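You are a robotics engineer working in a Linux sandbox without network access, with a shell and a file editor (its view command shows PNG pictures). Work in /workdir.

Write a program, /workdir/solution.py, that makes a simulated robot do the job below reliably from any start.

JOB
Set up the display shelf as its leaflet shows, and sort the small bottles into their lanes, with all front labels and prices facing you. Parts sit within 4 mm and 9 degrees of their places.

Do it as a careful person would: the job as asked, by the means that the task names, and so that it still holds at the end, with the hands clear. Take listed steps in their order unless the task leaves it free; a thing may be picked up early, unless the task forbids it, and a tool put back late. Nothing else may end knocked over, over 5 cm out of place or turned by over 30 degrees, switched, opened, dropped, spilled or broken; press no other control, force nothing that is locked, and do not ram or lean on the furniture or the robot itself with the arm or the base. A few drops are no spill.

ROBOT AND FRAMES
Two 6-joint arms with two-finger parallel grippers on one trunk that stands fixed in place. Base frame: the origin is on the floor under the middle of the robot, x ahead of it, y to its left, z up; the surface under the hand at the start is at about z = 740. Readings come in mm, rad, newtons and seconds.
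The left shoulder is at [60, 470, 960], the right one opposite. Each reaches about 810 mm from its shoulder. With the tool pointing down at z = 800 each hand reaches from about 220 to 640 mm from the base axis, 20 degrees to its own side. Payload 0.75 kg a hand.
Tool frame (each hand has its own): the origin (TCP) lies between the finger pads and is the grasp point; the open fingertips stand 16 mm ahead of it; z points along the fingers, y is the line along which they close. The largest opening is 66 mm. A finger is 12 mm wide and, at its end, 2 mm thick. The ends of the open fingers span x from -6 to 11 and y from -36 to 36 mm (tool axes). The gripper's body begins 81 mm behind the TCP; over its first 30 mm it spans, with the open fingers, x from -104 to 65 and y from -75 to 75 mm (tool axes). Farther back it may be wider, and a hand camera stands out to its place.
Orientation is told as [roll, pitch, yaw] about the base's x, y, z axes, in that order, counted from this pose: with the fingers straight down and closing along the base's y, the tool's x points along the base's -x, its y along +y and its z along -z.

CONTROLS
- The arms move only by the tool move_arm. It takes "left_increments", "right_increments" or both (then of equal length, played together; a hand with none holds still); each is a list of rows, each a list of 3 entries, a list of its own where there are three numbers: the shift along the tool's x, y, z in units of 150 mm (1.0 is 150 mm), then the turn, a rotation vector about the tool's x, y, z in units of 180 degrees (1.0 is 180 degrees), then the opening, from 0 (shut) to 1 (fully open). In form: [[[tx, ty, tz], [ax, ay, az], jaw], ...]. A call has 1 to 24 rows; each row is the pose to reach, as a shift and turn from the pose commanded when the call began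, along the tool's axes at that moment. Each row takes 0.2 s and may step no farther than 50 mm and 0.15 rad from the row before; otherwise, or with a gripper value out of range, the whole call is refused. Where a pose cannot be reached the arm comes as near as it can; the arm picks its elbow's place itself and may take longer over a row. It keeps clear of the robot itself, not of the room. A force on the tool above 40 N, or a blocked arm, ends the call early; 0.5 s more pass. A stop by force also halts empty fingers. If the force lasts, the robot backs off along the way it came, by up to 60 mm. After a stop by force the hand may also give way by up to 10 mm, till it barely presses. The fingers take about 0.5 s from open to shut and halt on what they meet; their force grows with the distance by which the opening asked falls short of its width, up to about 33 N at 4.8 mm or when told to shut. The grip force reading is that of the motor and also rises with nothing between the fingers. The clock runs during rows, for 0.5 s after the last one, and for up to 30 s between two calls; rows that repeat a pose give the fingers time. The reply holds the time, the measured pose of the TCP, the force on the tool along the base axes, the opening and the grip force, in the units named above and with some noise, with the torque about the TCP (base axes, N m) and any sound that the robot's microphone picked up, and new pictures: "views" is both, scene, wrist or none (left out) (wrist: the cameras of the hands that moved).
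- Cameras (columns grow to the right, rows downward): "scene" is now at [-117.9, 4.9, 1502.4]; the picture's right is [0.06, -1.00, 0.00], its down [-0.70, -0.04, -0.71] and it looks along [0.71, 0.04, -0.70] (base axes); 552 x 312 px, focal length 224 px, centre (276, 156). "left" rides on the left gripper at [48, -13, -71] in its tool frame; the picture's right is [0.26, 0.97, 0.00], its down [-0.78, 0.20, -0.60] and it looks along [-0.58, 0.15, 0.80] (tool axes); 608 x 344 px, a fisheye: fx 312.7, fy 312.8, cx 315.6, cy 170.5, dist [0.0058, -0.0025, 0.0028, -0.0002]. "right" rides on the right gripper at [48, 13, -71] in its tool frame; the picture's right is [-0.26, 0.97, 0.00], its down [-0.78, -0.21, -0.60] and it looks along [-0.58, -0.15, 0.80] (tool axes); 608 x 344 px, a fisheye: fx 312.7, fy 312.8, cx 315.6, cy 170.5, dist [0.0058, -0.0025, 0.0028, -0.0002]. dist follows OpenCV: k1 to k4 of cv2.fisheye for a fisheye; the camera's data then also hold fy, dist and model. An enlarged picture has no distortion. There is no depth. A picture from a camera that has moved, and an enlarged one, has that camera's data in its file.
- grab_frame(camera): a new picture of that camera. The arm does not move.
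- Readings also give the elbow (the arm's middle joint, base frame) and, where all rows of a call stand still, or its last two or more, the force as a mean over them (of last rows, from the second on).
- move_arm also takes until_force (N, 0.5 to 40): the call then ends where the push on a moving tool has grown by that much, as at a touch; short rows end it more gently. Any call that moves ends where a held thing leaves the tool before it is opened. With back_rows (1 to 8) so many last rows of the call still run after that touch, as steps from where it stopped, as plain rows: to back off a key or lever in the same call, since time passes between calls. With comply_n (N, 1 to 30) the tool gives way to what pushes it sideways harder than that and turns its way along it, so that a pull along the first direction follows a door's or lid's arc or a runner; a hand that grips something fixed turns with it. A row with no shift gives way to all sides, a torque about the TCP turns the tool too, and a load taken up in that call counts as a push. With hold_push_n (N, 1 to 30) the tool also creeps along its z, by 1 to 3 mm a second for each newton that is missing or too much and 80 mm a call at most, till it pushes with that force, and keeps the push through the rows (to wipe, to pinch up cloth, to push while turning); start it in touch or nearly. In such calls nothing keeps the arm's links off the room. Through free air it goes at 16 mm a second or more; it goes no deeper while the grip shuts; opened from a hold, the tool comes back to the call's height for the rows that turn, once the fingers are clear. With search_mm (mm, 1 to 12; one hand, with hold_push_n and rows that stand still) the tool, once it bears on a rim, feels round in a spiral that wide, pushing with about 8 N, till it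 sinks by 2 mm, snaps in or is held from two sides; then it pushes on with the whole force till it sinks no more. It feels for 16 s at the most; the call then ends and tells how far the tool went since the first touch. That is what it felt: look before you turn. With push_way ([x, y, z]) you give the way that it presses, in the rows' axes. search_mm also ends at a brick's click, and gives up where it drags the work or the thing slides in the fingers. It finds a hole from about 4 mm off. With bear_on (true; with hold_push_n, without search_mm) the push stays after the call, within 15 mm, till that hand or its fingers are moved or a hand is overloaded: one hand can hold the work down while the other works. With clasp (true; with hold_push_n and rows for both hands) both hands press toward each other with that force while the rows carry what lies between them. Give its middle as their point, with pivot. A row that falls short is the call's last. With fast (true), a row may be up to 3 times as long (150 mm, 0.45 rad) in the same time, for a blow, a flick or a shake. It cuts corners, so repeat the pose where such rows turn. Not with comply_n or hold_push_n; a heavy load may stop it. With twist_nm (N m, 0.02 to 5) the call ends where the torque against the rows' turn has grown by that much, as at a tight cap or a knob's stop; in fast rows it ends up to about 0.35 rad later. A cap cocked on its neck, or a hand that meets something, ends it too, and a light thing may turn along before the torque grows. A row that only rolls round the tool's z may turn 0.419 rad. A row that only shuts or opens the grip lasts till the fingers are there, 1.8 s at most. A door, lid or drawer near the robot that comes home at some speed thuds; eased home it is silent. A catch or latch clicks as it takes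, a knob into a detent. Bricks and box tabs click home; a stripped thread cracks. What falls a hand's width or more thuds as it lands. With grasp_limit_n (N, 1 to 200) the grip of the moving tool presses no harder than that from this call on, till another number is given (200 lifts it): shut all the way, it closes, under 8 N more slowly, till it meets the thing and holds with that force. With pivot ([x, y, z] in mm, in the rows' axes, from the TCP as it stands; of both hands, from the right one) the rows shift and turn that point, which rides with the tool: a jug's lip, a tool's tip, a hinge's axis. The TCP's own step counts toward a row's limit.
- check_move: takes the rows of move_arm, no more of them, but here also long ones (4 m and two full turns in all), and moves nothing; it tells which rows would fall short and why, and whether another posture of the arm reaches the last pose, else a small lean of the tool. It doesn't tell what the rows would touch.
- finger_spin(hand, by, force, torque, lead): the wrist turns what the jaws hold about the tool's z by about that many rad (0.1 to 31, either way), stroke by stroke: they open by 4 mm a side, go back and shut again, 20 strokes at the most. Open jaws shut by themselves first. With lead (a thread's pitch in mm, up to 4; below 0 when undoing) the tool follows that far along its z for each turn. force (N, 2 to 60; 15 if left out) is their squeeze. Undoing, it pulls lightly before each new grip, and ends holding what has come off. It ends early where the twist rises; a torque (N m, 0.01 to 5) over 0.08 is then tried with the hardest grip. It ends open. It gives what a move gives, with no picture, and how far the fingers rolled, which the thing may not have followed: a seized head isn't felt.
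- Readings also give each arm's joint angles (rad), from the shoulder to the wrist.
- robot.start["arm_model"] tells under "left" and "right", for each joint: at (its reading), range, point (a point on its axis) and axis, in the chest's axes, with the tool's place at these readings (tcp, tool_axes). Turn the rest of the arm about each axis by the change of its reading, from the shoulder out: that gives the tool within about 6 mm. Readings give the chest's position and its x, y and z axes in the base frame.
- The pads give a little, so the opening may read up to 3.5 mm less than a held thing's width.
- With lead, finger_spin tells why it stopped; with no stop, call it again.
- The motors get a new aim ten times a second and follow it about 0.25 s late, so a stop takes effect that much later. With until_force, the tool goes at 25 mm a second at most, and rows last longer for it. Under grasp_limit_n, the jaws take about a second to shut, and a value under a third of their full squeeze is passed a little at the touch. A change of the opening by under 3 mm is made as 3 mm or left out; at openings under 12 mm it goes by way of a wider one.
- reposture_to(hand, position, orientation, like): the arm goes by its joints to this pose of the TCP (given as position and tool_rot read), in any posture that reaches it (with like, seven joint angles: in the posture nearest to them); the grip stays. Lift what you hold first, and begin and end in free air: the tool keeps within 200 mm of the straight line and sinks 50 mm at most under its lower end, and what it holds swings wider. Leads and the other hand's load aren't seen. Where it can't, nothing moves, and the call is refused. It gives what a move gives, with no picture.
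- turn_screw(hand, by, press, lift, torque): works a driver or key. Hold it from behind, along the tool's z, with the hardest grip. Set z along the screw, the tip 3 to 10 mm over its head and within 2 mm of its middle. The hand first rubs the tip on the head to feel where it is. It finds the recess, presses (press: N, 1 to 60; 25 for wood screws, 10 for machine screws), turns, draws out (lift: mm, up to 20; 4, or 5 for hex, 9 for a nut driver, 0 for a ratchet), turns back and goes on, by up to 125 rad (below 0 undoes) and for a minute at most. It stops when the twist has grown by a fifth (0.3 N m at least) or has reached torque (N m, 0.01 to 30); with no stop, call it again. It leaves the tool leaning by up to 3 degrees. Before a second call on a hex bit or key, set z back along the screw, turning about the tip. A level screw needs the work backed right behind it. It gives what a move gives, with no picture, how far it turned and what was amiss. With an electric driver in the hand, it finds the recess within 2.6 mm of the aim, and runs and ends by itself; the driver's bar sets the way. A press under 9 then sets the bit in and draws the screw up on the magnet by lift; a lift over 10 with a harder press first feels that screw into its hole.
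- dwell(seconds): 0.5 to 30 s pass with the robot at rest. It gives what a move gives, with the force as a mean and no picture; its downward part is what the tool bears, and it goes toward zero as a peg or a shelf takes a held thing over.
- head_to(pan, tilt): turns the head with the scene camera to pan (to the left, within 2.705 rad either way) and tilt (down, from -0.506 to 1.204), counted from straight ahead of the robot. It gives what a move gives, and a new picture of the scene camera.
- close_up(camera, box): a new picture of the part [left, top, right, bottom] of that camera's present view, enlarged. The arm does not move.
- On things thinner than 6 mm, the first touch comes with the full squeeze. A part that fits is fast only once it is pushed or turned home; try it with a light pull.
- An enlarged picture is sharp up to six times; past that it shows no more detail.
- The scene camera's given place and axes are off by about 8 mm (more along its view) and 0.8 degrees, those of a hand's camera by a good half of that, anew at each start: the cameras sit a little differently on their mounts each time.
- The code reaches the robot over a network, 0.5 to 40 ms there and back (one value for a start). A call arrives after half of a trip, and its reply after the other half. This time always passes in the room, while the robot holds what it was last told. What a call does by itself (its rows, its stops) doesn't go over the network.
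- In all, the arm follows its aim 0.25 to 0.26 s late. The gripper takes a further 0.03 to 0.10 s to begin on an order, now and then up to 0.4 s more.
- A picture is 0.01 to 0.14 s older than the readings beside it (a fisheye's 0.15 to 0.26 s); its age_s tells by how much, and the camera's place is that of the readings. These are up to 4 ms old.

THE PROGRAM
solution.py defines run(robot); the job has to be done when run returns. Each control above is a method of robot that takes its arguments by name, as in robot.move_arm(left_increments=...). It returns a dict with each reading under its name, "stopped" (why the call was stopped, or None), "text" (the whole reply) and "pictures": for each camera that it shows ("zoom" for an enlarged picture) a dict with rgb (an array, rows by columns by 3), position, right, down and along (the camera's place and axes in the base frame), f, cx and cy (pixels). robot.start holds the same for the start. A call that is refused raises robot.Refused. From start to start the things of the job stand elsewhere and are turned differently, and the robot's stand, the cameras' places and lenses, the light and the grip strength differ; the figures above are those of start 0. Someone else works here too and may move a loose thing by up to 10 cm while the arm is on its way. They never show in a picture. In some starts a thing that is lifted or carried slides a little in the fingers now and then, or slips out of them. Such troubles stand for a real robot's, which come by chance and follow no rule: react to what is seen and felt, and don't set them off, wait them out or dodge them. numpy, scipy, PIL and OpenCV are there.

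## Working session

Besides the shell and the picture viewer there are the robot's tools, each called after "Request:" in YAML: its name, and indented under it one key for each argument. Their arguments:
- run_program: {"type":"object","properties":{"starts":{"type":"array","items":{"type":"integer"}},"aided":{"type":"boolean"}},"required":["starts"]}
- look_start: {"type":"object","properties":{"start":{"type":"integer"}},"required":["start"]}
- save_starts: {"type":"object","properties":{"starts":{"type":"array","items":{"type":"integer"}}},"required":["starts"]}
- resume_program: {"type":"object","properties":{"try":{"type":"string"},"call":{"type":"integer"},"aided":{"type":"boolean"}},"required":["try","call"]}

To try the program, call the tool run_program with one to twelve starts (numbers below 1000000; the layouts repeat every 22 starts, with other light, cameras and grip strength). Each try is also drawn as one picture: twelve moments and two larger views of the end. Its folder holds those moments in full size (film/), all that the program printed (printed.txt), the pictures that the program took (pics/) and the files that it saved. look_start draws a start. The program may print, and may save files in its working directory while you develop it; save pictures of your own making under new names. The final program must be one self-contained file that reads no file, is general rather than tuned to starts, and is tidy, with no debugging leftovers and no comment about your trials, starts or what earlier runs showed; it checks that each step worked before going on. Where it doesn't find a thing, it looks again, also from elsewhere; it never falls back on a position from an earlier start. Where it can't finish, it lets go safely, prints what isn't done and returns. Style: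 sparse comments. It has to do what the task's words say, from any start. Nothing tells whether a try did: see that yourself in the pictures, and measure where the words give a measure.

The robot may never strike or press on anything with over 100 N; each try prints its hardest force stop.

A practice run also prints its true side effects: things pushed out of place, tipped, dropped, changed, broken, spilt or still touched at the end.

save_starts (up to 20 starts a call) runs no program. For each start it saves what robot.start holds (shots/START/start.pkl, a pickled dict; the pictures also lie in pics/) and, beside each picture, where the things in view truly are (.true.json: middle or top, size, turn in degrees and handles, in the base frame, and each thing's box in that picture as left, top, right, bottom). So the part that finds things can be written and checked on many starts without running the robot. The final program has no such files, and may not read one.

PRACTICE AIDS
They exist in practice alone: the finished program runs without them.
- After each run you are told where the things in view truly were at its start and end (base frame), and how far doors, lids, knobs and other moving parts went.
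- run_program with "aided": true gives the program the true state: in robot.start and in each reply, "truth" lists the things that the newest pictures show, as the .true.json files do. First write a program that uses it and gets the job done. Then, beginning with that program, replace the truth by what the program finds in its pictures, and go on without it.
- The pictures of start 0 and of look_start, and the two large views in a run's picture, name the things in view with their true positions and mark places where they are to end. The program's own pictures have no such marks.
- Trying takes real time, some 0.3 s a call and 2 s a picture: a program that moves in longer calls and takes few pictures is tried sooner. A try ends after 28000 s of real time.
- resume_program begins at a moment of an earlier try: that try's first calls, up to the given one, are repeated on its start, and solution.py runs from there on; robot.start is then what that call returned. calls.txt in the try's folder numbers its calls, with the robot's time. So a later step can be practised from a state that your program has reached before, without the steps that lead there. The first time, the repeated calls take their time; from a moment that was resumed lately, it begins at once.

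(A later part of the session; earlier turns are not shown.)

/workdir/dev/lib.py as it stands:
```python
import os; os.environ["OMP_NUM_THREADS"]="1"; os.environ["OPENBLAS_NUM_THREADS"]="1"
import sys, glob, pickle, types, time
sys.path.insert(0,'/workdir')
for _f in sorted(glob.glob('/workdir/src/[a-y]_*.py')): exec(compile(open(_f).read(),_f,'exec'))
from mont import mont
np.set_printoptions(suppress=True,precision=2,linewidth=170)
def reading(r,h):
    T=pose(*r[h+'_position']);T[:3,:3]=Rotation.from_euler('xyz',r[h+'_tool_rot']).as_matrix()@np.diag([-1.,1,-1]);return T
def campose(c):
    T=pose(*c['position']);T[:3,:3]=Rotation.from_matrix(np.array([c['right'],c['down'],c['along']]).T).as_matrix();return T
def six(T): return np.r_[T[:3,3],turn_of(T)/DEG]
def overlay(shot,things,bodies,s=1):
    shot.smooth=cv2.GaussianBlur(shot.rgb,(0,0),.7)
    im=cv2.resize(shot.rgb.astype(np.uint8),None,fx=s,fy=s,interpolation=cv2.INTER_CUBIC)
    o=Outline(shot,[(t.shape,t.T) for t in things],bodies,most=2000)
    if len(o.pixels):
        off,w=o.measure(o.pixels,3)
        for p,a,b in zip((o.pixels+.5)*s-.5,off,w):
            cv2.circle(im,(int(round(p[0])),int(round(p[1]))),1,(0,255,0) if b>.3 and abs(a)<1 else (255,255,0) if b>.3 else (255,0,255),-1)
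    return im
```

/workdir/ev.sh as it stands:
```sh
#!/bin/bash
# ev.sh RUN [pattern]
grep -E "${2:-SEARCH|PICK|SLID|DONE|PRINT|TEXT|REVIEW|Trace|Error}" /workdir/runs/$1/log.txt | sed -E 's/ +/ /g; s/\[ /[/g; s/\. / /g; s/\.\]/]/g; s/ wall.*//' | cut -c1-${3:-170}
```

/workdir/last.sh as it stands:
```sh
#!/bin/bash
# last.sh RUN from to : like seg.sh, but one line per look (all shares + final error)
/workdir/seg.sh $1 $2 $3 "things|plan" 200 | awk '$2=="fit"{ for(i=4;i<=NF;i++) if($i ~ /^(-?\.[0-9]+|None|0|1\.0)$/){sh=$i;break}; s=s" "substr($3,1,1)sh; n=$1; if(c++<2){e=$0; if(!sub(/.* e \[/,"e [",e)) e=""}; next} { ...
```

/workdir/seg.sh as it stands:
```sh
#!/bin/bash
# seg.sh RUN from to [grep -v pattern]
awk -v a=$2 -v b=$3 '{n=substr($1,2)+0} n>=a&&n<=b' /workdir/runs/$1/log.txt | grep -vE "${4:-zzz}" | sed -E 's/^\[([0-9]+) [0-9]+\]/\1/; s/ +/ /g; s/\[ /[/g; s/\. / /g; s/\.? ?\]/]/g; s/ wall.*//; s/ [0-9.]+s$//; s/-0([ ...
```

```bash
cd /workdir; for s in 0 10; do echo "== $s"; ./ev.sh 027_start$s "PICK|PRINT|SEARCH|TEXT|SLID|TOPPL|SWING" | tail -32; done; cat dev/topple.py
```

```text
== 0
[45 13] SEARCH 10011 True 8 set() [0 1 2 3]
[63 77] PICK left toilet cleaner [585 425 744 -0 -0 8] tool z [0.13, -0.32, -0.94] x [0.36, -0.87, 0.34] at [-1 14 145] room 0.37
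[93 122] PICK left toilet cleaner [292 -1 740 -0 -0 -30] tool z [-0.16, -0.6, -0.79] x [0.2, 0.76, -0.62] at [-0 10 148] room 0.50
[104 141] PRINT Tr TIP toilet cleaner [290 -4 771]
[108 150] PRINT Trouble: tipped.
[123 161] SEARCH 10122 True 8 set() [0 1 2 3]
[123 161] PICK FALLEN left toilet cleaner [305 -13 756 -14 -56 -18] tool z [-0.42, -0.41, -0.81] x [0.91, -0.24, -0.34] at [4 11 145] room 0.20
[141 207] PRINT Trouble: the toilet cleaner is not seen in the fingers.
[145 212] PRINT Trouble: the toilet cleaner is not seen in the fingers.
[149 215] PRINT Trouble: the toilet cleaner is not seen in the fingers.
[152 217] PRINT Trouble: the toilet cleaner is not seen in the fingers.
[155 219] SLID [38.6 32.2 55 12.2 -14.6 5.7]
[168 237] PRINT Trouble: the toilet cleaner is not seen in the fingers.
[172 241] PRINT Trouble: the toilet cleaner is not seen in the fingers.
[176 246] PRINT Trouble: the toilet cleaner is not seen in the fingers.
[176 246] PRINT Stopped: the toilet cleaner does not get in the back of lane 1.
[179 250] PRINT Stopped: the toilet cleaner is not seen in the fingers.
[186 266] PRINT Not done: the toilet cleaner in the back of lane 1, the bathroom cleaner in the back of lane 2, the bleach in the back of lane 3, the floor cleaner in the
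== 10
[45 13] SEARCH 10011 True 8 set() [0 1 2 3]
[63 77] PICK left toilet cleaner [521 392 744 -0 -0 5] tool z [0.03, -0.34, -0.94] x [0.08, -0.94, 0.34] at [0 15 145] room 0.44
[93 116] PICK left toilet cleaner [291 157 740 -0 -0 1] tool z [0.01, -0.34, -0.94] x [0.02, -0.94, 0.34] at [0 15 145] room 0.39
[101 125] PRINT Tr TIP toilet cleaner [291 155 771]
[105 134] PRINT Trouble: tipped.
[141 148] SEARCH 10121 False 8 {'toilet cleaner'} [0 1 2 3]
[143 174] SEARCH 143 False 8 {'toilet cleaner'} [0 1 2 3]
[145 192] SEARCH 145 True 8 set() [0 1 2 3]
[145 192] PICK FALLEN left toilet cleaner [311 154 756 2 -57 11] tool z [-0.56, 0.11, -0.82] x [0.83, 0.11, -0.55] at [10 6 144] room 0.51
[171 242] PRINT Trouble: the toilet cleaner is not seen in the fingers.
[178 252] PRINT Trouble: the toilet cleaner is not seen in the fingers.
[182 258] PRINT Trouble: the toilet cleaner is not seen in the fingers.
[204 285] PRINT Trouble: the toilet cleaner did not stay where it was put.
[216 291] SEARCH 10215 True 8 set() [0 1 2 3]
[216 291] PICK FALLEN right toilet cleaner [302 49 764 64 -78 72] tool z [0.14, 0.02, -0.99] x [0.06, 1.0, 0.03] at [6 9 144] room 0.24
[233 336] PRINT Trouble: the toilet cleaner is not seen in the fingers.
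[237 341] PRINT Trouble: the toilet cleaner is not seen in the fingers.
[241 344] PRINT Trouble: the toilet cleaner is not seen in the fingers.
[241 344] PRINT Stopped: the toilet cleaner does not get in the back of lane 1.
[243 344] PRINT Stopped: the toilet cleaner is not seen in the fingers.
[249 358] PRINT Not done: the toilet cleaner in the back of lane 1, the bathroom cleaner in the back of lane 2, the bleach in the back of lane 3, the floor cleaner in the

_steps = Job.leaflet_steps; _T = dict(n=0, rng=None)
def _few(job):
    _T['rng'] = np.random.default_rng(int(abs(job.site.camera.T[0, 3]) * 1000))
    return [s for s in _steps(job) if (PLATES if s.kind.flat else 'back' in s.place)]
Job.leaflet_steps = _few
_wrap(Job, 'do', None, lambda job, step: _T.update(n=0))
def _tip(c, r, h, arm, part, grasp, hold):
    rng = _T['rng']
    if arm.held is None or hold is not None or part.kind.flat or _T['n'] >= 1: return
    if rng.random() < RELAY and part.origin.T[2, 3] > TABLE_Z + 2:
        job = _T['job']; job.set_aside(); return
    for a in rng.permutation((18, -18)):
        goal = pose(z=-12) @ part.T @ pose(z=60) @ about("y", a * DEG) @ pose(z=-60) @ inv(part.local)
        if arm.solve(goal[None])[1][0] > 0:
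            _T['n'] += 1; dbg('PRINT Tr TIP', part.name, part.T[:3, 3].round())
            arm.go(goal, 0.4, free=False); arm.grip(66); arm.go(pose(z=45) @ arm.hand.T, 0.6, free=False); arm.robot.dwell(seconds=1.5)
            raise Trouble('tipped')
_wrap(Handler, 'pick', _tip); _wrap(Job, 'run', None, lambda job: _T.update(job=job))
def _cap(job, step):
    if _S['n'] > 700 and not PLATES: raise RuntimeError('cap')
_wrap(Job, 'bring', None, _cap)
_loose = Job.loose
Job.loose = lambda job: [p for p in _loose(job) if PLATES or not p.kind.flat]
PLATES, RELAY = False, 1.0
```

```bash
cd /workdir; cat src/e_plan.py
```

```text
# ---------------------------------------------------------------- planning

@dataclass(eq=False)
class Seat:
    """Where a part can stand: in a holder, or on the table. Its approach is a list of offsets, far to near."""
    holder: Frame
    local: np.ndarray
    approach: list
    play: np.ndarray

    @property
    def T(self):
        return self.at((0, 0, 0))

    def at(self, offset):
        return (np.eye(4) if self.holder is None else self.holder.T) @ pose(*offset) @ self.local

    def turned(self, angle):
        return Seat(self.holder, self.local @ about("z", angle), self.approach, self.play)


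class Relief:
    """The height of what stands on the table, for telling where a hand can be."""
    CELL, CORNER, SIZE = 2, np.array([100, -760]), np.array([420, 820])

    def __init__(self, things):
        points = np.vstack([apply(thing.T, thing.shape.skin) for thing in things] + [[0, 0, 0]])
        heights = np.full(self.SIZE, TABLE_Z, np.float32)
        np.maximum.at(heights, self.cells(points.T), np.float32(points[:, 2]))
        self.grown = {0: cv2.morphologyEx(heights, cv2.MORPH_CLOSE, np.ones((5, 5)))}

    def cells(self, points):
        return tuple(((points[k] - self.CORNER[k]) / self.CELL).astype(int).clip(0, self.SIZE[k] - 1) for k in (0, 1))

    def clears(self, poses, points, margin):
        """For each pose, whether the points that it carries keep the margin."""
        if margin not in self.grown:
            disc = cv2.getStructuringElement(cv2.MORPH_ELLIPSE, 2 * [margin // self.CELL * 2 + 1])
            self.grown[margin] = cv2.dilate(self.grown[0], disc) + margin
        cloud = (np.float32(poses[:, :3, :3]) @ np.float32(points.T) + np.float32(poses[:, :3, 3:])).transpose(1, 0, 2)
        return (cloud[2] > self.grown[margin][self.cells(cloud)]).all(1)

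    def admits(self, arm, poses, points, margin):
        """The same for a hand with its forearm, where the arm can take the pose at all."""
        q, room = arm.solve(poses)
        free = (room > 0) & self.clears(poses, points, margin)
        free[free] = self.clears(poses[free], PALM.skin, margin)
        if free.any():
            fore = poses @ pose(z=-TOOL)
            fore[:, :3, :3] = swung(arm.chain.sense * q[:, 0], q[:, 1] + q[:, 2])
            free[free] = self.clears(fore[free] @ pose(z=-FOREARM), LINK.skin, margin)
        return free


def raised(T, heights):
    return np.array([pose(z=height) @ T for height in heights])


def roadmap(arm, start, goal, level):
    """Poses to pass by: round the start, and scattered along the way, toward the robot and above."""
    rng, ends = np.random.default_rng(2), arm.solve(np.array([start, goal]))[0]
    vias = [pose(*shift) @ start for shift in itertools.product((0, -30, -170), range(-110, 111, 22), (20, 50))]
    for share in rng.uniform(-0.1, 1.1, 120).clip(0, 1):
        via = arm.chain.forward(ends[0] + share * (ends[1] - ends[0]))[2]
        if level:
            via = about("z", yaw_of(via @ inv(goal))) @ goal
        via[:3, 3] = start[:3, 3] + share * (goal - start)[:3, 3] + rng.uniform((-240, -90, 10), (30, 90, 220))
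        vias.append(via)
    return vias


def find_path(arm, start, goal, points, relief, margin, level=False):
    """Straight moves from above the start to above the goal, by a best-first search that checks its edges late."""
    heights, back = np.arange(0, 226, 15), 0.35 * unit((arm.shoulder - start)[:2, 3])
    slanted = [pose(*back * height, height) @ start for height in heights[2:7]]
    nodes = np.vstack([raised(start, heights), raised(goal, heights), roadmap(arm, start, goal, level), slanted])
    rise, drop = np.full((2, len(nodes)), np.inf)
    rise[:len(heights)] = drop[len(heights):2 * len(heights)] = heights + 60 * (heights > 0)
    if arm.held:
        rise[-len(slanted):] = heights[2:7] + 800
    usable = relief.admits(arm, nodes, points, margin)
    nodes, rise, drop = nodes[usable], rise[usable], drop[usable]
    if np.isinf(rise.min(initial=np.inf) + drop.min(initial=np.inf)):
        return None
    q, (distance, angle) = arm.solve(nodes)[0], apart(nodes[:, None], nodes)
    length = distance + 130 * angle
    costs = np.where((np.abs(q[:, None] - q).max(2) < 3.6) & (angle < 3), length + 120, np.inf)
    ahead = np.minimum((length + 120 + drop).min(1), drop)
    edges, reached = np.where(np.eye(len(nodes)), rise + ahead, np.inf), {}
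    for _ in range(1500):
        last, node = np.unravel_index(edges.argmin(), edges.shape)
        spent, edges[last, node] = edges[last, node] - ahead[node], np.inf
        if np.isinf(spent):
            break
        poses = between(nodes[last], nodes[node], np.linspace(0, 1, int(length[last, node] / 12) + 3))
        if (relief.admits(arm, poses[2::5], points, margin).all() and relief.admits(arm, poses, points, margin).all()
                and np.abs(np.diff(arm.solve(poses)[0], axis=0)).max() < 0.3):
            reached[node] = reached.get(last, []) + [nodes[node]]
            if np.isfinite(drop[node]):
                return reached[node]
            halfway, room = arm.solve(between(nodes[node], nodes, np.full(len(nodes), 0.5)))
            smooth = (room > 0) & (np.abs(halfway - (q + q[node]) / 2).max(1) < 1.2)
            edges[node] = np.where(smooth, spent + costs[node] + ahead, np.inf)
            edges[:, list(reached)] = np.inf
    return None


def approach_opening(kind, grasp=np.eye(4)):
    return kind.thickness + (11 + 2 * round(abs(grasp[0, 3])) if kind.flat else 24)


def reach_costs(arm, leeway, T, grasps, heights):
    """What each grasp costs at a pose, by the room that it leaves the joints there and on the way up."""
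    room = np.array([arm.solve(lifted @ grasps)[1] for lifted in raised(T, heights)])
    least = room[:2].min(0) + leeway
    return np.where(least > 0.02, 0.1 / np.maximum(least, 0.02), np.inf) + 0.3 * (room < 0).sum(0)


def repeat_costs(arm, hands):
    """A grasp costs more each time that it has been tried."""
    gaps = [apart(hands, earlier) for earlier in arm.picks]
    return sum(0.6 * ((distance < 30) & (angle < 25 * DEG)) for distance, angle in gaps)


def grasp_cost(arm, kind, T, grasp, relief, eye, held=False):
    """The extra cost of a tight spot and of hiding the part from an eye; infinite if the hand would touch."""
    opening = approach_opening(kind, grasp)
    closing = finger_shape(opening if kind.flat else kind.thickness + 8)
    own = kind.shape.distance(apply(grasp, np.vstack([PALM.skin, closing.skin]))).min()
    poses, fingers = raised(T @ grasp, (0, 20)), finger_shape(opening).skin
    for margin, cost in ((14, 0), (8, 0.4), (4, 1), (2, 2.5), (0, 5))[:5 if held else 4 * (own > 1.2)]:
        if relief.admits(arm, poses, fingers, margin).all():
            corners = apply(T, kind.shape.corners)
            sights = corners + unit(eye - corners) * np.arange(20, 330, 15)[:, None, None]
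            hidden = PALM.distance(apply(inv(poses[0]), sights).reshape(-1, 3)).reshape(-1, 8).min(0) < 0
            return cost + 1.6 * hidden.mean()
    return np.inf


def carry_path(arm, kind, start, hold, seat, relief, margin):
    points = np.vstack([finger_shape(kind.thickness).skin, apply(inv(hold), kind.shape.skin)])
    return find_path(arm, start, seat.at(seat.approach[0]) @ hold, points, relief, margin, level=True)


@dataclass
class Hop:
    """One hand's carry of a part to a seat, or its raising of a fallen bottle into a hold."""
    part: Frame
    arm: Arm
    grasp: np.ndarray
    seat: Seat
    cost: float
    hold: np.ndarray = None


def swing(T, grasp, hold):
    """The stages of a fallen bottle on its way up round its foot: its poses, and the hand's on it."""
    shares = np.linspace(0, 1, 5)
    return between(T, pose(z=10) @ upright(T), shares), between(grasp, hold, shares)


def plan_raising(arms, part, relief, eye):
    """The cheapest grasp of a fallen bottle's cap that closes about level, so that it can turn between the pads."""
    kind, hops = part.kind, []
    for arm, spin, tilt, depth in itertools.product(arms, range(0, 360, 15), range(-135, 136, 15), (1, -3)):
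        grasp, *holds = cap_grasps(kind.cap, itertools.product([spin], (tilt, -35, -20, 0, 20, 35, 50))) @ pose(z=depth)
        _, slant, down, _ = (part.T @ grasp)[2]
        if abs(slant) > 0.6 or down > -0.55:
            continue
        cost = grasp_cost(arm, kind, part.T, grasp, relief, eye) + repeat_costs(arm, part.T @ grasp)
        for hold in holds if np.isfinite(cost) else []:
            hands = np.matmul(*swing(part.T, grasp, hold))
            q, room = arm.solve(np.vstack([raised(hands[0], [60]), hands, raised(hands[-1], [30])]))
            if (room.min() > 0.02 and np.abs(np.diff(q, axis=0)).max() < 0.8
                    and relief.admits(arm, hands[1:], finger_shape(kind.thickness).skin, 4).all()):
                strain = 0.1 / room.min() + 6 * slant ** 2 + 0.5 * apart(grasp, hold)[1] - depth / 3
                hops.append(Hop(part, arm, grasp, None, cost + strain, hold))
    return cheapest(hops)


def cheapest(hops):
    return min(filter(None, hops), key=lambda hop: hop.cost, default=None)


def plan_hop(arms, part, goals, relays, relief, eye):
    """The first hop of the cheapest way to one of the goals, with up to two changes of grip on relay seats.

    A table holds the cost of each grasp of each arm at each place; an entry is checked once a best way uses it.
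    """
    kind, seats, held = part.kind, [None] + goals + relays, [arm.held is part for arm in arms]
    present = [inv(part.local) if any(held) else kind.holds[0]]
    grasps, holds = np.vstack([kind.grasps, present]), np.vstack([kind.holds, present])
    places = [(part.T, grasps, (0, 30) if kind.flat else (0, 48))]
    places += [(seat.T, holds, (0, seat.approach[0][2])) for seat in seats[1:]]
    leeway = np.r_[0 * kind.costs, 0.02]
    costs = np.r_[kind.costs / 2, 0] + [[reach_costs(arm, leeway, *place) for arm in arms] for place in places]
    for side, arm in enumerate(arms):
        costs[0, side] += repeat_costs(arm, part.T @ grasps)
    if any(held):
        costs[0] = np.inf
    costs[0, :, -1] = np.where(held, 0, np.inf)
    costs, anew = costs.reshape(len(places), -1), np.tile(np.r_[0 * kind.costs, np.inf], len(arms))
    detours = np.array([apart(T, part.T)[0] + apart(T, goals[0].T)[0] for T, _, _ in places]) / 500
    checked, tried = np.isinf(costs) | (costs == 0), 0
    while tried < 25:
        holding, stages = [costs[0]], []
        for _ in range(3):
            stages.append((holding[-1] + costs).min(1) + detours + 4)
            holding.append((stages[-1][:, None] + costs)[1 + len(goals):].min(0, initial=np.inf) + anew)
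        totals = np.array(stages)[:, 1:1 + len(goals)]
        if np.isinf(totals.min()):
            break
        last, place = np.add(np.unravel_index(totals.argmin(), totals.shape), (0, 1))
        used = []
        for stage in range(last, -1, -1):
            choice = (holding[stage] + costs[place]).argmin()
            used.append((place, choice))
            place = stage and (stages[stage - 1] + costs[:, choice])[1 + len(goals):].argmin() + 1 + len(goals)
            used.append((place, choice))
        place, choice = next((pair for pair in used[::-1] if not checked[pair]), used[-2])
        side, k = divmod(choice, len(grasps))
        T, poses, _ = places[place]
        if not checked[place, choice]:
            same = choice - k + np.flatnonzero((poses == poses[k]).all((1, 2)))
            costs[place, same] += grasp_cost(arms[side], kind, T, poses[k], relief, eye, anew[choice] > 0)
            checked[place, same] = True
        elif carry_path(arms[side], kind, part.T @ grasps[k], holds[k], seats[place], relief, 8 if any(held) else 12):
            return Hop(part, arms[side], grasps[k], seats[place], totals.min())
        elif any(held):
            costs[place, choice], tried = np.inf, tried + 1
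        else:
            costs[0, np.tile(apart(grasps, grasps[k])[1] < 20 * DEG, len(arms))] += 0.4
            costs[0, choice], tried = np.inf, tried + 1
    return None
```

```bash
cd /workdir; ./last.sh 027_start0 123 145 160; echo; ./last.sh 027_start10 145 175 160; cat dev/snap.py; ls runs/027_start0 | head -50
```

```text
123 s.83 s.38 s.33 s.37 s.96 e [5 -4 12.7] yaw 88 tilt 45/57
123 SEARCH 10122 True 8 set() [0 1 2 3]
123 REVIEW None None None None shelf [463.8 61.7 740 0 0 -.2]
123 PICK FALLEN left toilet [305 -13 756 -14 -56 -18] tool z [-.42, -.41, -.81] x [.91, -.24, -.34] at [4 11 145] room .20
124 go left [232 404 1032] err [.9 -.1 .7] [.1 -.1 .3] w 48.0 
125 go left [215 268 984] err [.2 .3 -.6] [.2 0 .1] w 48.0 
125 go left [215 268 984] err [.2 .3 -.6] [.2 0 .1] w 48.0 
126 go left [199 45 897] err [1.7 .9 -2.2] [-.3 .1 0] w 48.0 
127 go left [199 45 882] err [-.8 -.5 -.6] [.2 0 -.1] w 48.0 
129 s.89 l.73 s.89 l.72 e [6.9 -3.9 .9] yaw 2 tilt 58/58
130 go left [201 46 878] err [-1.4 -.5 0] [0 .2 .1] w 48.0 
131 go left [201 46 835] err [.2 .4 .5] [0 -.1 .1] w 48.0 
132 grip left 18 22.5 33.2 shift [.1 -.4 .3 0 -.1 .4]
133 grip left 18 22.8 8.2 shift [-.1 0 -.1 0 -.1 0]
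134 go left [221 36 863] err [.2 -1.2 1.1] [-.3 0 0] w 22.8 F[1.3, -1.2, -8.4]
135 go left [246 23 886] err [.2 -1.3 .1] [-.3 0 -.1] w 22.8 F[-4.8, 6.7, -2.8]
136 go left [275 9 902] err [-.5 -.7 -.3] [-.1 .1 -.1] w 23.1 F[-5.2, 11.0, -4.0]
137 go left [306 -6 910] err [-.6 -.8 -.8] [.2 .2 -.2] w 23.1 F[-6.6, 14.0, -4.8]
138 grip left 18 22.8 31.2 shift [0 0 0 0 0 0]
139 go left [306 -7 939] err [.3 -.4 -3.2] [.5 .2 0] w 22.8 F[.5, -.9, -7.5]
141 s.02 l.17 s.03 l.18 s.16 l.22 
141 PRINT Trouble: the toilet is not seen in the fingers.
142 grip left 18 22.8 31.2 shift [-.4 .2 -1.1 -.1 -.1 0]
142 CARRY left toilet [290 100 740 0 0 -60]
143 go left [295 106 916] err [0 -.8 0] [.2 .1 .2] w 22.8 
145 s.3 l.16 s.31 l.16 s.6 l.15 
145 PRINT Trouble: the toilet is not seen in the fingers.

145 l.86 l.58 l.59 l.66 e [-3 -5.2 -4.6] yaw 53 tilt 72/58
145 SEARCH 145 True 8 set() [0 1 2 3]
145 REVIEW None None None None shelf [407.3 64 740 0 0 -.3]
145 PICK FALLEN left toilet [311 154 756 2 -57 11] tool z [-.56, .11, -.82] x [.83, .11, -.55] at [10 6 144] room .51
146 go left [318 172 969] err [.2 .3 -3.6] [.3 0 .2] w 47.8 
147 go left [197 145 899] err [1.4 -.3 1.4] [-.3 -.2 .2] w 47.8 
147 go left [197 145 899] err [1.4 -.3 1.4] [-.3 -.2 .2] w 47.8 
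148 go left [197 145 884] err [.3 0 1.1] [-.3 .1 -.1] w 47.8 
150 s.81 l.7 s.81 l.7 e [.8 -.6 .3] yaw 1 tilt 58/58
151 go left [196 146 878] err [.3 -.8 .7] [-.1 0 -.1] w 47.8 
152 go left [196 146 838] err [.4 .2 .6] [0 -.3 0] w 47.8 
153 grip left 18 22.1 19.9 shift [0 .5 1.7 .1 -.3 0]
154 grip left 18 22.4 8.4 shift [.1 0 .1 0 -.1 0]
155 go left [218 149 867] err [0 -.3 -1.6] [.2 .3 0] w 22.2 F[-.5, -.3, -5.8]
156 go left [246 153 890] err [-.1 -.3 -1.5] [.3 .1 0] w 22.2 F[-.1, -.7, -7.7]
157 go left [279 158 906] err [-.2 -.8 .1] [.1 .1 -.1] w 22.2 F[-6.2, 5.8, -3.8]
158 go left [314 163 914] err [.1 -.9 .5] [-.1 .2 -.2] w 22.2 F[-7.1, 6.7, -2.5]
159 grip left 18 22.2 19.9 shift [.2 .1 -.5 -.1 0 0]
160 go left [315 162 945] err [-.7 -.4 -3.3] [.2 .6 .2] w 22.2 F[1.7, -.9, -7.5]
162 s.36 l.38 s.35 l.26 s.34 l.27 
162 put
163 go left [314 163 896] err [-2.8 -2 4.8] [.1 .6 0] w 22.1 
164 go left [314 163 896] err [-5.3 -3.9 3.3] [.2 .6 .2] w 22.2 
165 go left [314 163 896] err [-5.7 -4.6 2.9] [.2 .4 .2] w 22.2 
166 go left [314 163 896] err [-5.9 -4.9 2.7] [.2 .4 .1] w 22.2 
167 go left [314 163 896] err [-7.5 -5 1.9] [.2 .4 -.1] w 22.4 
168 go left [314 163 896] err [-6.2 -5.7 2.3] [-.1 .2 -.3] w 22.4 
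169 go left [314 163 896] err [-6.2 -5.9 2.3] [-.1 0 -.5] w 22.4 
171 s.2 l.23 s.18 l.27 s.22 l.29 
171 PRINT Trouble: the toilet is not seen in the fingers.
172 grip left 18 22.4 20.1 shift [.1 0 -.1 .1 0 .1]
172 CARRY left toilet [290 0 740 0 0 90]
173 go left [308 157 914] err [8.1 5.7 -10] [.5 -.6 .2] w 22.2 
175 s.26 l.35 s.28 l.21 s.21 l.21 
from lib import *
KINDS={k.name:k for k in [DIVIDER,GUARD,*TICKETS,*BOTTLES]}
KINDS.update({k.name.split()[0]+' ticket':k for k in TICKETS})
def shape_of(n): return KINDS[n].shape if n in KINDS else stand_shape(*STANDS[n]) if n in STANDS else {'platform':PLATFORM,'shelf':SHELF,'leaflet':LEAFLET}.get(n,TRAY)
def load(run,i,B=None):
    d=pickle.load(open(f'/workdir/runs/{run}/snap/{i}.pkl','rb'));B=B or Belief()
    s=Shot(dict(rgb=cv2.imread(f'/workdir/runs/{run}/snap/{i}.png')[...,::-1],f=d['f'],cx=d['centre'][0]+.5,cy=d['centre'][1]+.5),Frame(B,d['cam'],spread(.3,.3,.3,.05,.05,.05),name=d['name']))
    d['th']=[types.SimpleNamespace(name=n,T=T,shape=shape_of(n)) for n,T in d['things']]
    d['rob']=[]
    for side,T,w,bs,held in d['arms']: d['rob']+=[(finger_shape(w),T)]+([] if side==d['name'] else list(zip((PALM,LINK,LINK),bs)))
    return s,d
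if __name__=='__main__':
    ims=[];sc=float(sys.argv[2])
    for a in sys.argv[3:]:
        s,d=load(sys.argv[1],int(a.rstrip('r')))
        ims.append(cv2.resize(s.rgb.astype(np.uint8),None,fx=sc,fy=sc,interpolation=cv2.INTER_AREA) if a[-1]=='r' else overlay(s,d['th'],[(t.shape,t.T) for t in d['th']]+d['rob'],sc))
    mont(ims,'/workdir/m.png',min(len(ims),max(1,int(1900/(608*sc)))))
calls.txt
film
film.png
log.txt
printed.txt
snap
solution.py
```

```bash
cd /workdir; cat src/d_kin.py
```

```text
# ---------------------------------------------------------------- arms

UPPER_ARM, FOREARM, TOOL, ELBOW_CRANK = 305.9, 300.0, 199.7, 0.1958
FULL_OPENING = 66.0


def swung(heading, pitch):
    """A stack of rotations: about y by the pitch, then about z by the heading."""
    a, b, c, d = np.cos(heading), np.sin(heading), np.cos(pitch), np.sin(pitch)
    return np.array([[a * c, -b, a * d], [b * c, a, b * d], [-d, 0 * d, c]]).transpose(2, 0, 1)


class Chain:
    """One arm, from its shoulder: base turn, shoulder, elbow and a spherical wrist."""

    def __init__(self, model):
        self.sense = model["axis"][0][2]
        self.low, self.high = np.delete(model["range"], 2, axis=0).T + [[0.01], [-0.01]]
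        self.low[2], self.low[4] = ELBOW_CRANK + 0.28, 0.15

    def forward(self, q):
        """The poses of the upper arm, the forearm and the tool, and each joint's screw."""
        upper = about("z", self.sense * q[0]) @ about("y", q[1] + ELBOW_CRANK)
        fore = upper @ pose(z=UPPER_ARM) @ about("y", q[2] - ELBOW_CRANK)
        wrist = fore @ pose(z=FOREARM) @ about("z", self.sense * q[3])
        tool = wrist @ about("y", q[4]) @ about("z", self.sense * q[5]) @ pose(z=TOOL)
        points = np.array([T[:3, 3] for T in (upper, upper, fore, wrist, wrist, wrist)])
        axes = np.array([(0, 0, self.sense), upper[:3, 1], upper[:3, 1],
                         self.sense * fore[:3, 2], wrist[:3, 1], self.sense * tool[:3, 2]])
        return upper, fore, tool, np.c_[np.cross(points, axes), axes]

    def inverse(self, tools):
        """Joint angles for a stack of poses, with the elbow up and the wrist bent down."""
        x, y, z = (tools[:, :3, 3] - TOOL * tools[:, :3, 2]).T
        out, heading = np.hypot(x, y), np.arctan2(y, x)
        bend = np.arccos(((out ** 2 + z ** 2 - UPPER_ARM ** 2 - FOREARM ** 2) / (2 * UPPER_ARM * FOREARM)).clip(-1, 1))
        upper = np.arctan2(out, z) - np.arctan2(FOREARM * np.sin(bend), UPPER_ARM + FOREARM * np.cos(bend))
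        M = swung(heading, upper + bend).transpose(0, 2, 1) @ tools[:, :3, :3]
        return np.c_[self.sense * heading, upper - ELBOW_CRANK, bend + ELBOW_CRANK,
                     self.sense * np.arctan2(M[:, 1, 2], M[:, 0, 2]), np.arccos(np.clip(M[:, 2, 2], -1, 1)),
                     self.sense * np.arctan2(M[:, 2, 1], -M[:, 2, 0])]


class JointErrors(Frame):
    """What each joint's true angle has over its reading: a zero error, and a give under the load."""

    def nudge(self, step):
        self.local = self.local + step.reshape(2, 6)


class Hand(Frame):
    """A gripper's true pose: the read joints, their errors, and a small rest that changes as it moves."""
    REST = spread(0.5, 0.5, 0.5, 0.14, 0.14, 0.14)

    def __init__(self, belief, chain, shoulder):
        self.chain, self.q, self.load, self.signs = chain, np.zeros(6), np.zeros(6), np.ones(6)
        self.base = Frame(belief, shoulder, spread(5, 5, 3, 0.3, 0.3, 0.1))
        self.errors = JointErrors(belief, np.zeros((2, 6)), DEG * np.array([0.7, 0.7, 0.7, 2.2, 2.2, 2.2] + 6 * [0.15]))
        super().__init__(belief, np.eye(4), self.REST)

    @property
    def offsets(self):
        return self.errors.local[0] * self.signs + self.errors.local[1] * self.load

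    @property
    def T(self):
        return self.base.T @ self.chain.forward(self.q + self.offsets)[2] @ self.local

    def jacobian(self):
        J = super().jacobian() + self.base.jacobian()
        screws = adjoint(self.base.T) @ self.chain.forward(self.q + self.offsets)[3].T
        J[:, self.errors.span] = np.c_[screws * self.signs, screws * self.load]
        return J

    def follow(self, q, load):
        kept = np.exp(-0.02 - 2 * np.abs(q - self.q).max())
        self.q, self.load, self.local = q, load, between(np.eye(4), self.local, [kept])[0]
        self.belief.cov[self.span] *= kept
        self.belief.cov[:, self.span] *= kept
        self.loosen(self.REST * np.sqrt(1 - kept ** 2))


def camera_pose(picture):
    axes = np.array([picture["right"], picture["down"], picture["along"]]).T
    return pose(*picture["position"], turn=Rotation.from_matrix(axes).as_rotvec())


class Arm:
    """Moves a hand's true pose along straight lines, making up for the soft joints' sag and friction."""
    # For each joint, the command less the reading: a bias, by the way it last turned, and for a N m of load.
    LAG = np.array([[0, -14, -5, 0, -1, 0], [3, 12, 8, 3, 4, 3], [-7, -7, -7, -30, -55, -55]]).T / 1000
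    LAG_SPREAD = np.array([6 * [5], 6 * [3], [4, 4, 4, 20, 35, 35]]).T / 1000

    def __init__(self, robot, side, belief):
        start, model = robot.start, robot.start["arm_model"][side]
        self.robot, self.side, self.chain = robot, side, Chain(model)
        self.shoulder = pose(*np.add(model["point"][1], np.round(start["chest position"])))
        self.hand = Hand(belief, self.chain, self.shoulder)
        self.held, self.picks, self.width, self.opening = None, [], np.inf, FULL_OPENING
        self.read(start)
        self.command = self.reading
        self.camera = Frame(belief, inv(self.reading) @ camera_pose(start["pictures"][side]),
                            spread(3, 3, 6, 0.35, 0.35, 0.35), self.hand, name=side)
        self.rest = pose(250, np.sign(self.shoulder[1, 3]) * 540, 1080) @ DOWN
        self.lag, self.lag_cov = self.LAG.copy(), np.array([np.diag(sigma ** 2) for sigma in self.LAG_SPREAD])
        self.way = np.zeros(6)

    def read(self, reply):
        turn = Rotation.from_euler("xyz", reply[self.side + "_tool_rot"]).as_rotvec()
        self.reading = pose(*reply[self.side + "_position"], turn=turn) @ DOWN
        if abs(reply[self.side + "_grip_width"] - self.width) > 0.05:
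            self.width = reply[self.side + "_grip_width"]
            self.hand.shape = finger_shape(self.width)
        q = self.chain.inverse((inv(self.shoulder) @ self.reading)[None])[0]
        self.hand.follow(q, self.load(q))
        self.hand.signs[4] = np.copysign(1, reply[self.side + "_joint angles"][5])

    def load(self, q):
        """The held thing's torque on each joint, in N m."""
        if self.held is None:
            return np.zeros(6)
        _, _, tool, screws = self.chain.forward(q)
        weight = np.array([0, 0, -0.00981 * self.held.kind.mass])
        middle = apply(tool @ self.held.local, (0, 0, 0.42 * self.held.shape.high[2]))
        return screws @ np.r_[weight, np.cross(middle, weight)]

    def bodies(self):
        upper, fore, _, _ = self.chain.forward(self.hand.q)
        return [(PALM, self.hand.T), (LINK, self.shoulder @ upper), (LINK, self.shoulder @ fore)]

    def solve(self, poses):
        """The joint readings for these true poses, and the least room that they leave to a joint's limit."""
        q = self.chain.inverse(inv(self.hand.base.T) @ poses @ inv(self.hand.local)) - self.hand.offsets
        return q, (np.minimum(q - self.chain.low, self.chain.high - q) * (1, 1, 0.4, 1, 1, 1)).min(1)

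    def call(self, name, **arguments):
        try:
            reply = getattr(self.robot, name)(**arguments)
        except self.robot.Refused as refusal:
            raise Trouble(f"the {self.side} arm refused a move: {refusal}") from None
        self.read(reply)
        if reply["stopped"] or "out of reach" in reply["text"]:
            self.command = self.holding(self.hand.q)
            if name == "move_arm":
                self.anchor()
            raise Trouble(f"the {self.side} arm stopped: {reply['stopped'] or 'out of reach'}")

    def send(self, commands, **options):
        rows, last = [], self.command
        for command in commands:
            distance, angle = apart(last, command)
            count = int(max(distance / 48, angle / 0.145)) + 1
            rows, last = rows + list(between(last, command, np.arange(1, count + 1) / count)), command
        for first in range(0, len(rows), 24):
            steps = inv(self.command) @ rows[first:first + 24]
            increments = [[(step[:3, 3] / 150).tolist(), (turn_of(step) / np.pi).tolist(), self.opening / FULL_OPENING]
                          for step in steps]
            self.call("move_arm", **{self.side + "_increments": increments}, **options)
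            self.command = rows[first:first + 24][-1]

    def go(self, goal, pace=1.0, free=True):
        """One eased straight move. A move in free air also teaches how far each joint trails its command."""
        start, before = self.hand.T, self.hand.q
        distance, angle = apart(start, goal)
        span = max(distance / 38 / pace, angle / 0.125 / pace, np.abs(self.solve(goal[None])[0] - before).max() / 0.14)
        if span > 19 and distance + 130 * angle > 30:
            self.go(between(start, goal, [0.5])[0], pace, free)
            return self.go(goal, pace, free)
        count = int(np.ceil(span + 3 if span > 3 else 2 * np.sqrt(3 * span))) + 1
        speeds = np.minimum(np.minimum(np.arange(count) + 0.7, np.arange(count)[::-1] + 0.1), 3)
        path, room = self.solve(between(start, goal, np.cumsum(speeds) / speeds.sum()))
        if room[-1] < -0.046:
            raise Trouble(f"the {self.side} arm cannot reach its aim")
        commands = []
        for q, step in zip(path, np.diff(path, axis=0, prepend=[before])):
            self.way = np.clip(self.way + step / 0.001, -1, 1)
            commands.append(self.holding(q))
        self.send(commands)
        if free:
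            self.learn(path[-1].clip(self.chain.low, self.chain.high) - self.hand.q, np.abs(path[-1] - before).max())

    def holding(self, q):
        """The command under which the joints come to rest at these readings."""
        aim = q + self.lag[:, 0] + self.lag[:, 1] * self.way + self.lag[:, 2] * self.load(q)
        return self.shoulder @ self.chain.forward(np.clip(aim, self.chain.low, self.chain.high))[2]

    def learn(self, miss, travel):
        self.lag_cov += np.diag([0.0012 ** 2 + 0.003 ** 2 * min(travel, 1), 0.0003 ** 2, 0.0003 ** 2])
        row = np.c_[np.ones(6), self.way, self.load(self.hand.q)]
        cross = np.einsum("jab,jb->ja", self.lag_cov, row)
        gain = cross / ((cross * row).sum(1, keepdims=True) + 0.003 ** 2)
        self.lag += gain * np.clip(miss, -0.02, 0.02)[:, None]
        self.lag = self.lag.clip(self.LAG - 3 * self.LAG_SPREAD, self.LAG + 3 * self.LAG_SPREAD)
        self.lag_cov -= gain[:, :, None] * cross[:, None]

    def grip(self, opening, force=200):
        self.opening = float(opening)
        self.send([self.command], grasp_limit_n=force)

    def squeeze(self, kind, force=200):
        """Grips and tells whether a part is there. The fingers do not snap shut if it slips out."""
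        self.grip(max(kind.thickness - 6, 0), force)
        return self.opening + 0.8 < self.width < kind.thickness + 5

    def anchor(self):
        """Commands the present pose outright, so that the increments count from a known pose again."""
        aim = self.holding(self.hand.q)
        self.call("reposture_to", hand=self.side, position=aim[:3, 3].tolist(),
                  orientation=Rotation.from_matrix((aim @ DOWN)[:3, :3]).as_euler("xyz").tolist(),
                  like=np.insert(self.hand.q, 2, 0).tolist())
        self.command = aim
```

```bash
cd /workdir; ls runs/027_start0/snap | grep png | tr '\n' ' '; echo; ls runs/027_start10/snap | grep png | tr '\n' ' '
```

```text
10.png 10011.png 10122.png 103.png 104.png 11.png 115.png 116.png 117.png 118.png 119.png 12.png 120.png 121.png 122.png 123.png 128.png 129.png 13.png 14.png 140.png 141.png 144.png 145.png 148.png 149.png 15.png 151.png 152.png 154.png 155.png 16.png 167.png 168.png 17.png 171.png 172.png 175.png 176.png 178.png 179.png 18.png 19.png 20.png 21.png 22.png 23.png 24.png 25.png 26.png 27.png 28.png 29.png 30.png 31.png 32.png 33.png 34.png 35.png 36.png 37.png 38.png 39.png 40.png 41.png 42.png 43.png 44.png 45.png 47.png 49.png 51.png 53.png 57.png 59.png 61.png 63.png 67.png 68.png 72.png 73.png 75.png 76.png 79.png 8.png 80.png 82.png 83.png 87.png 88.png 9.png 92.png 93.png 98.png 99.png 
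10.png 100.png 10011.png 101.png 10121.png 10215.png 11.png 113.png 114.png 115.png 116.png 117.png 118.png 119.png 12.png 120.png 121.png 122.png 123.png 124.png 125.png 126.png 127.png 128.png 129.png 13.png 130.png 131.png 132.png 133.png 134.png 135.png 136.png 137.png 138.png 139.png 14.png 140.png 141.png 143.png 145.png 149.png 15.png 150.png 16.png 161.png 162.png 17.png 170.png 171.png 174.png 175.png 177.png 178.png 18.png 181.png 182.png 185.png 186.png 19.png 192.png 193.png 198.png 199.png 20.png 203.png 204.png 207.png 208.png 209.png 21.png 210.png 211.png 212.png 213.png 214.png 215.png 216.png 22.png 220.png 221.png 23.png 232.png 233.png 236.png 237.png 24.png 240.png 241.png 242.png 243.png 25.png 26.png 27.png 28.png 29.png 30.png 31.png 32.png 33.png 34.png 35.png 36.png 37.png 38.png 39.png 40.png 41.png 42.png 43.png 44.png 45.png 47.png 49.png 51.png 53.png 57.png 59.png 61.png 63.png 67.png 68.png 73.png 74.png 76.png 77.png 79.png 8.png 80.png 82.png 83.png 87.png 88.png 9.png 92.png 93.png 95.png 96.png 
```

```bash
cd /workdir/dev; python3 snap.py 027_start0 0.9 128 140 141; cp ../m.png /tmp/m1.png;  python3 snap.py 027_start10 0.9 149 161 162; python3 - <<EOF
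import cv2,numpy as np
a=cv2.imread('/tmp/m1.png');b=cv2.imread('/workdir/m.png')
w=max(a.shape[1],b.shape[1]);f=lambda x:np.pad(x,((0,0),(0,w-x.shape[1]),(0,0)))
cv2.imwrite('/workdir/m.png',np.vstack([f(a),f(b)]))
EOF
```

```text
(no output)
```

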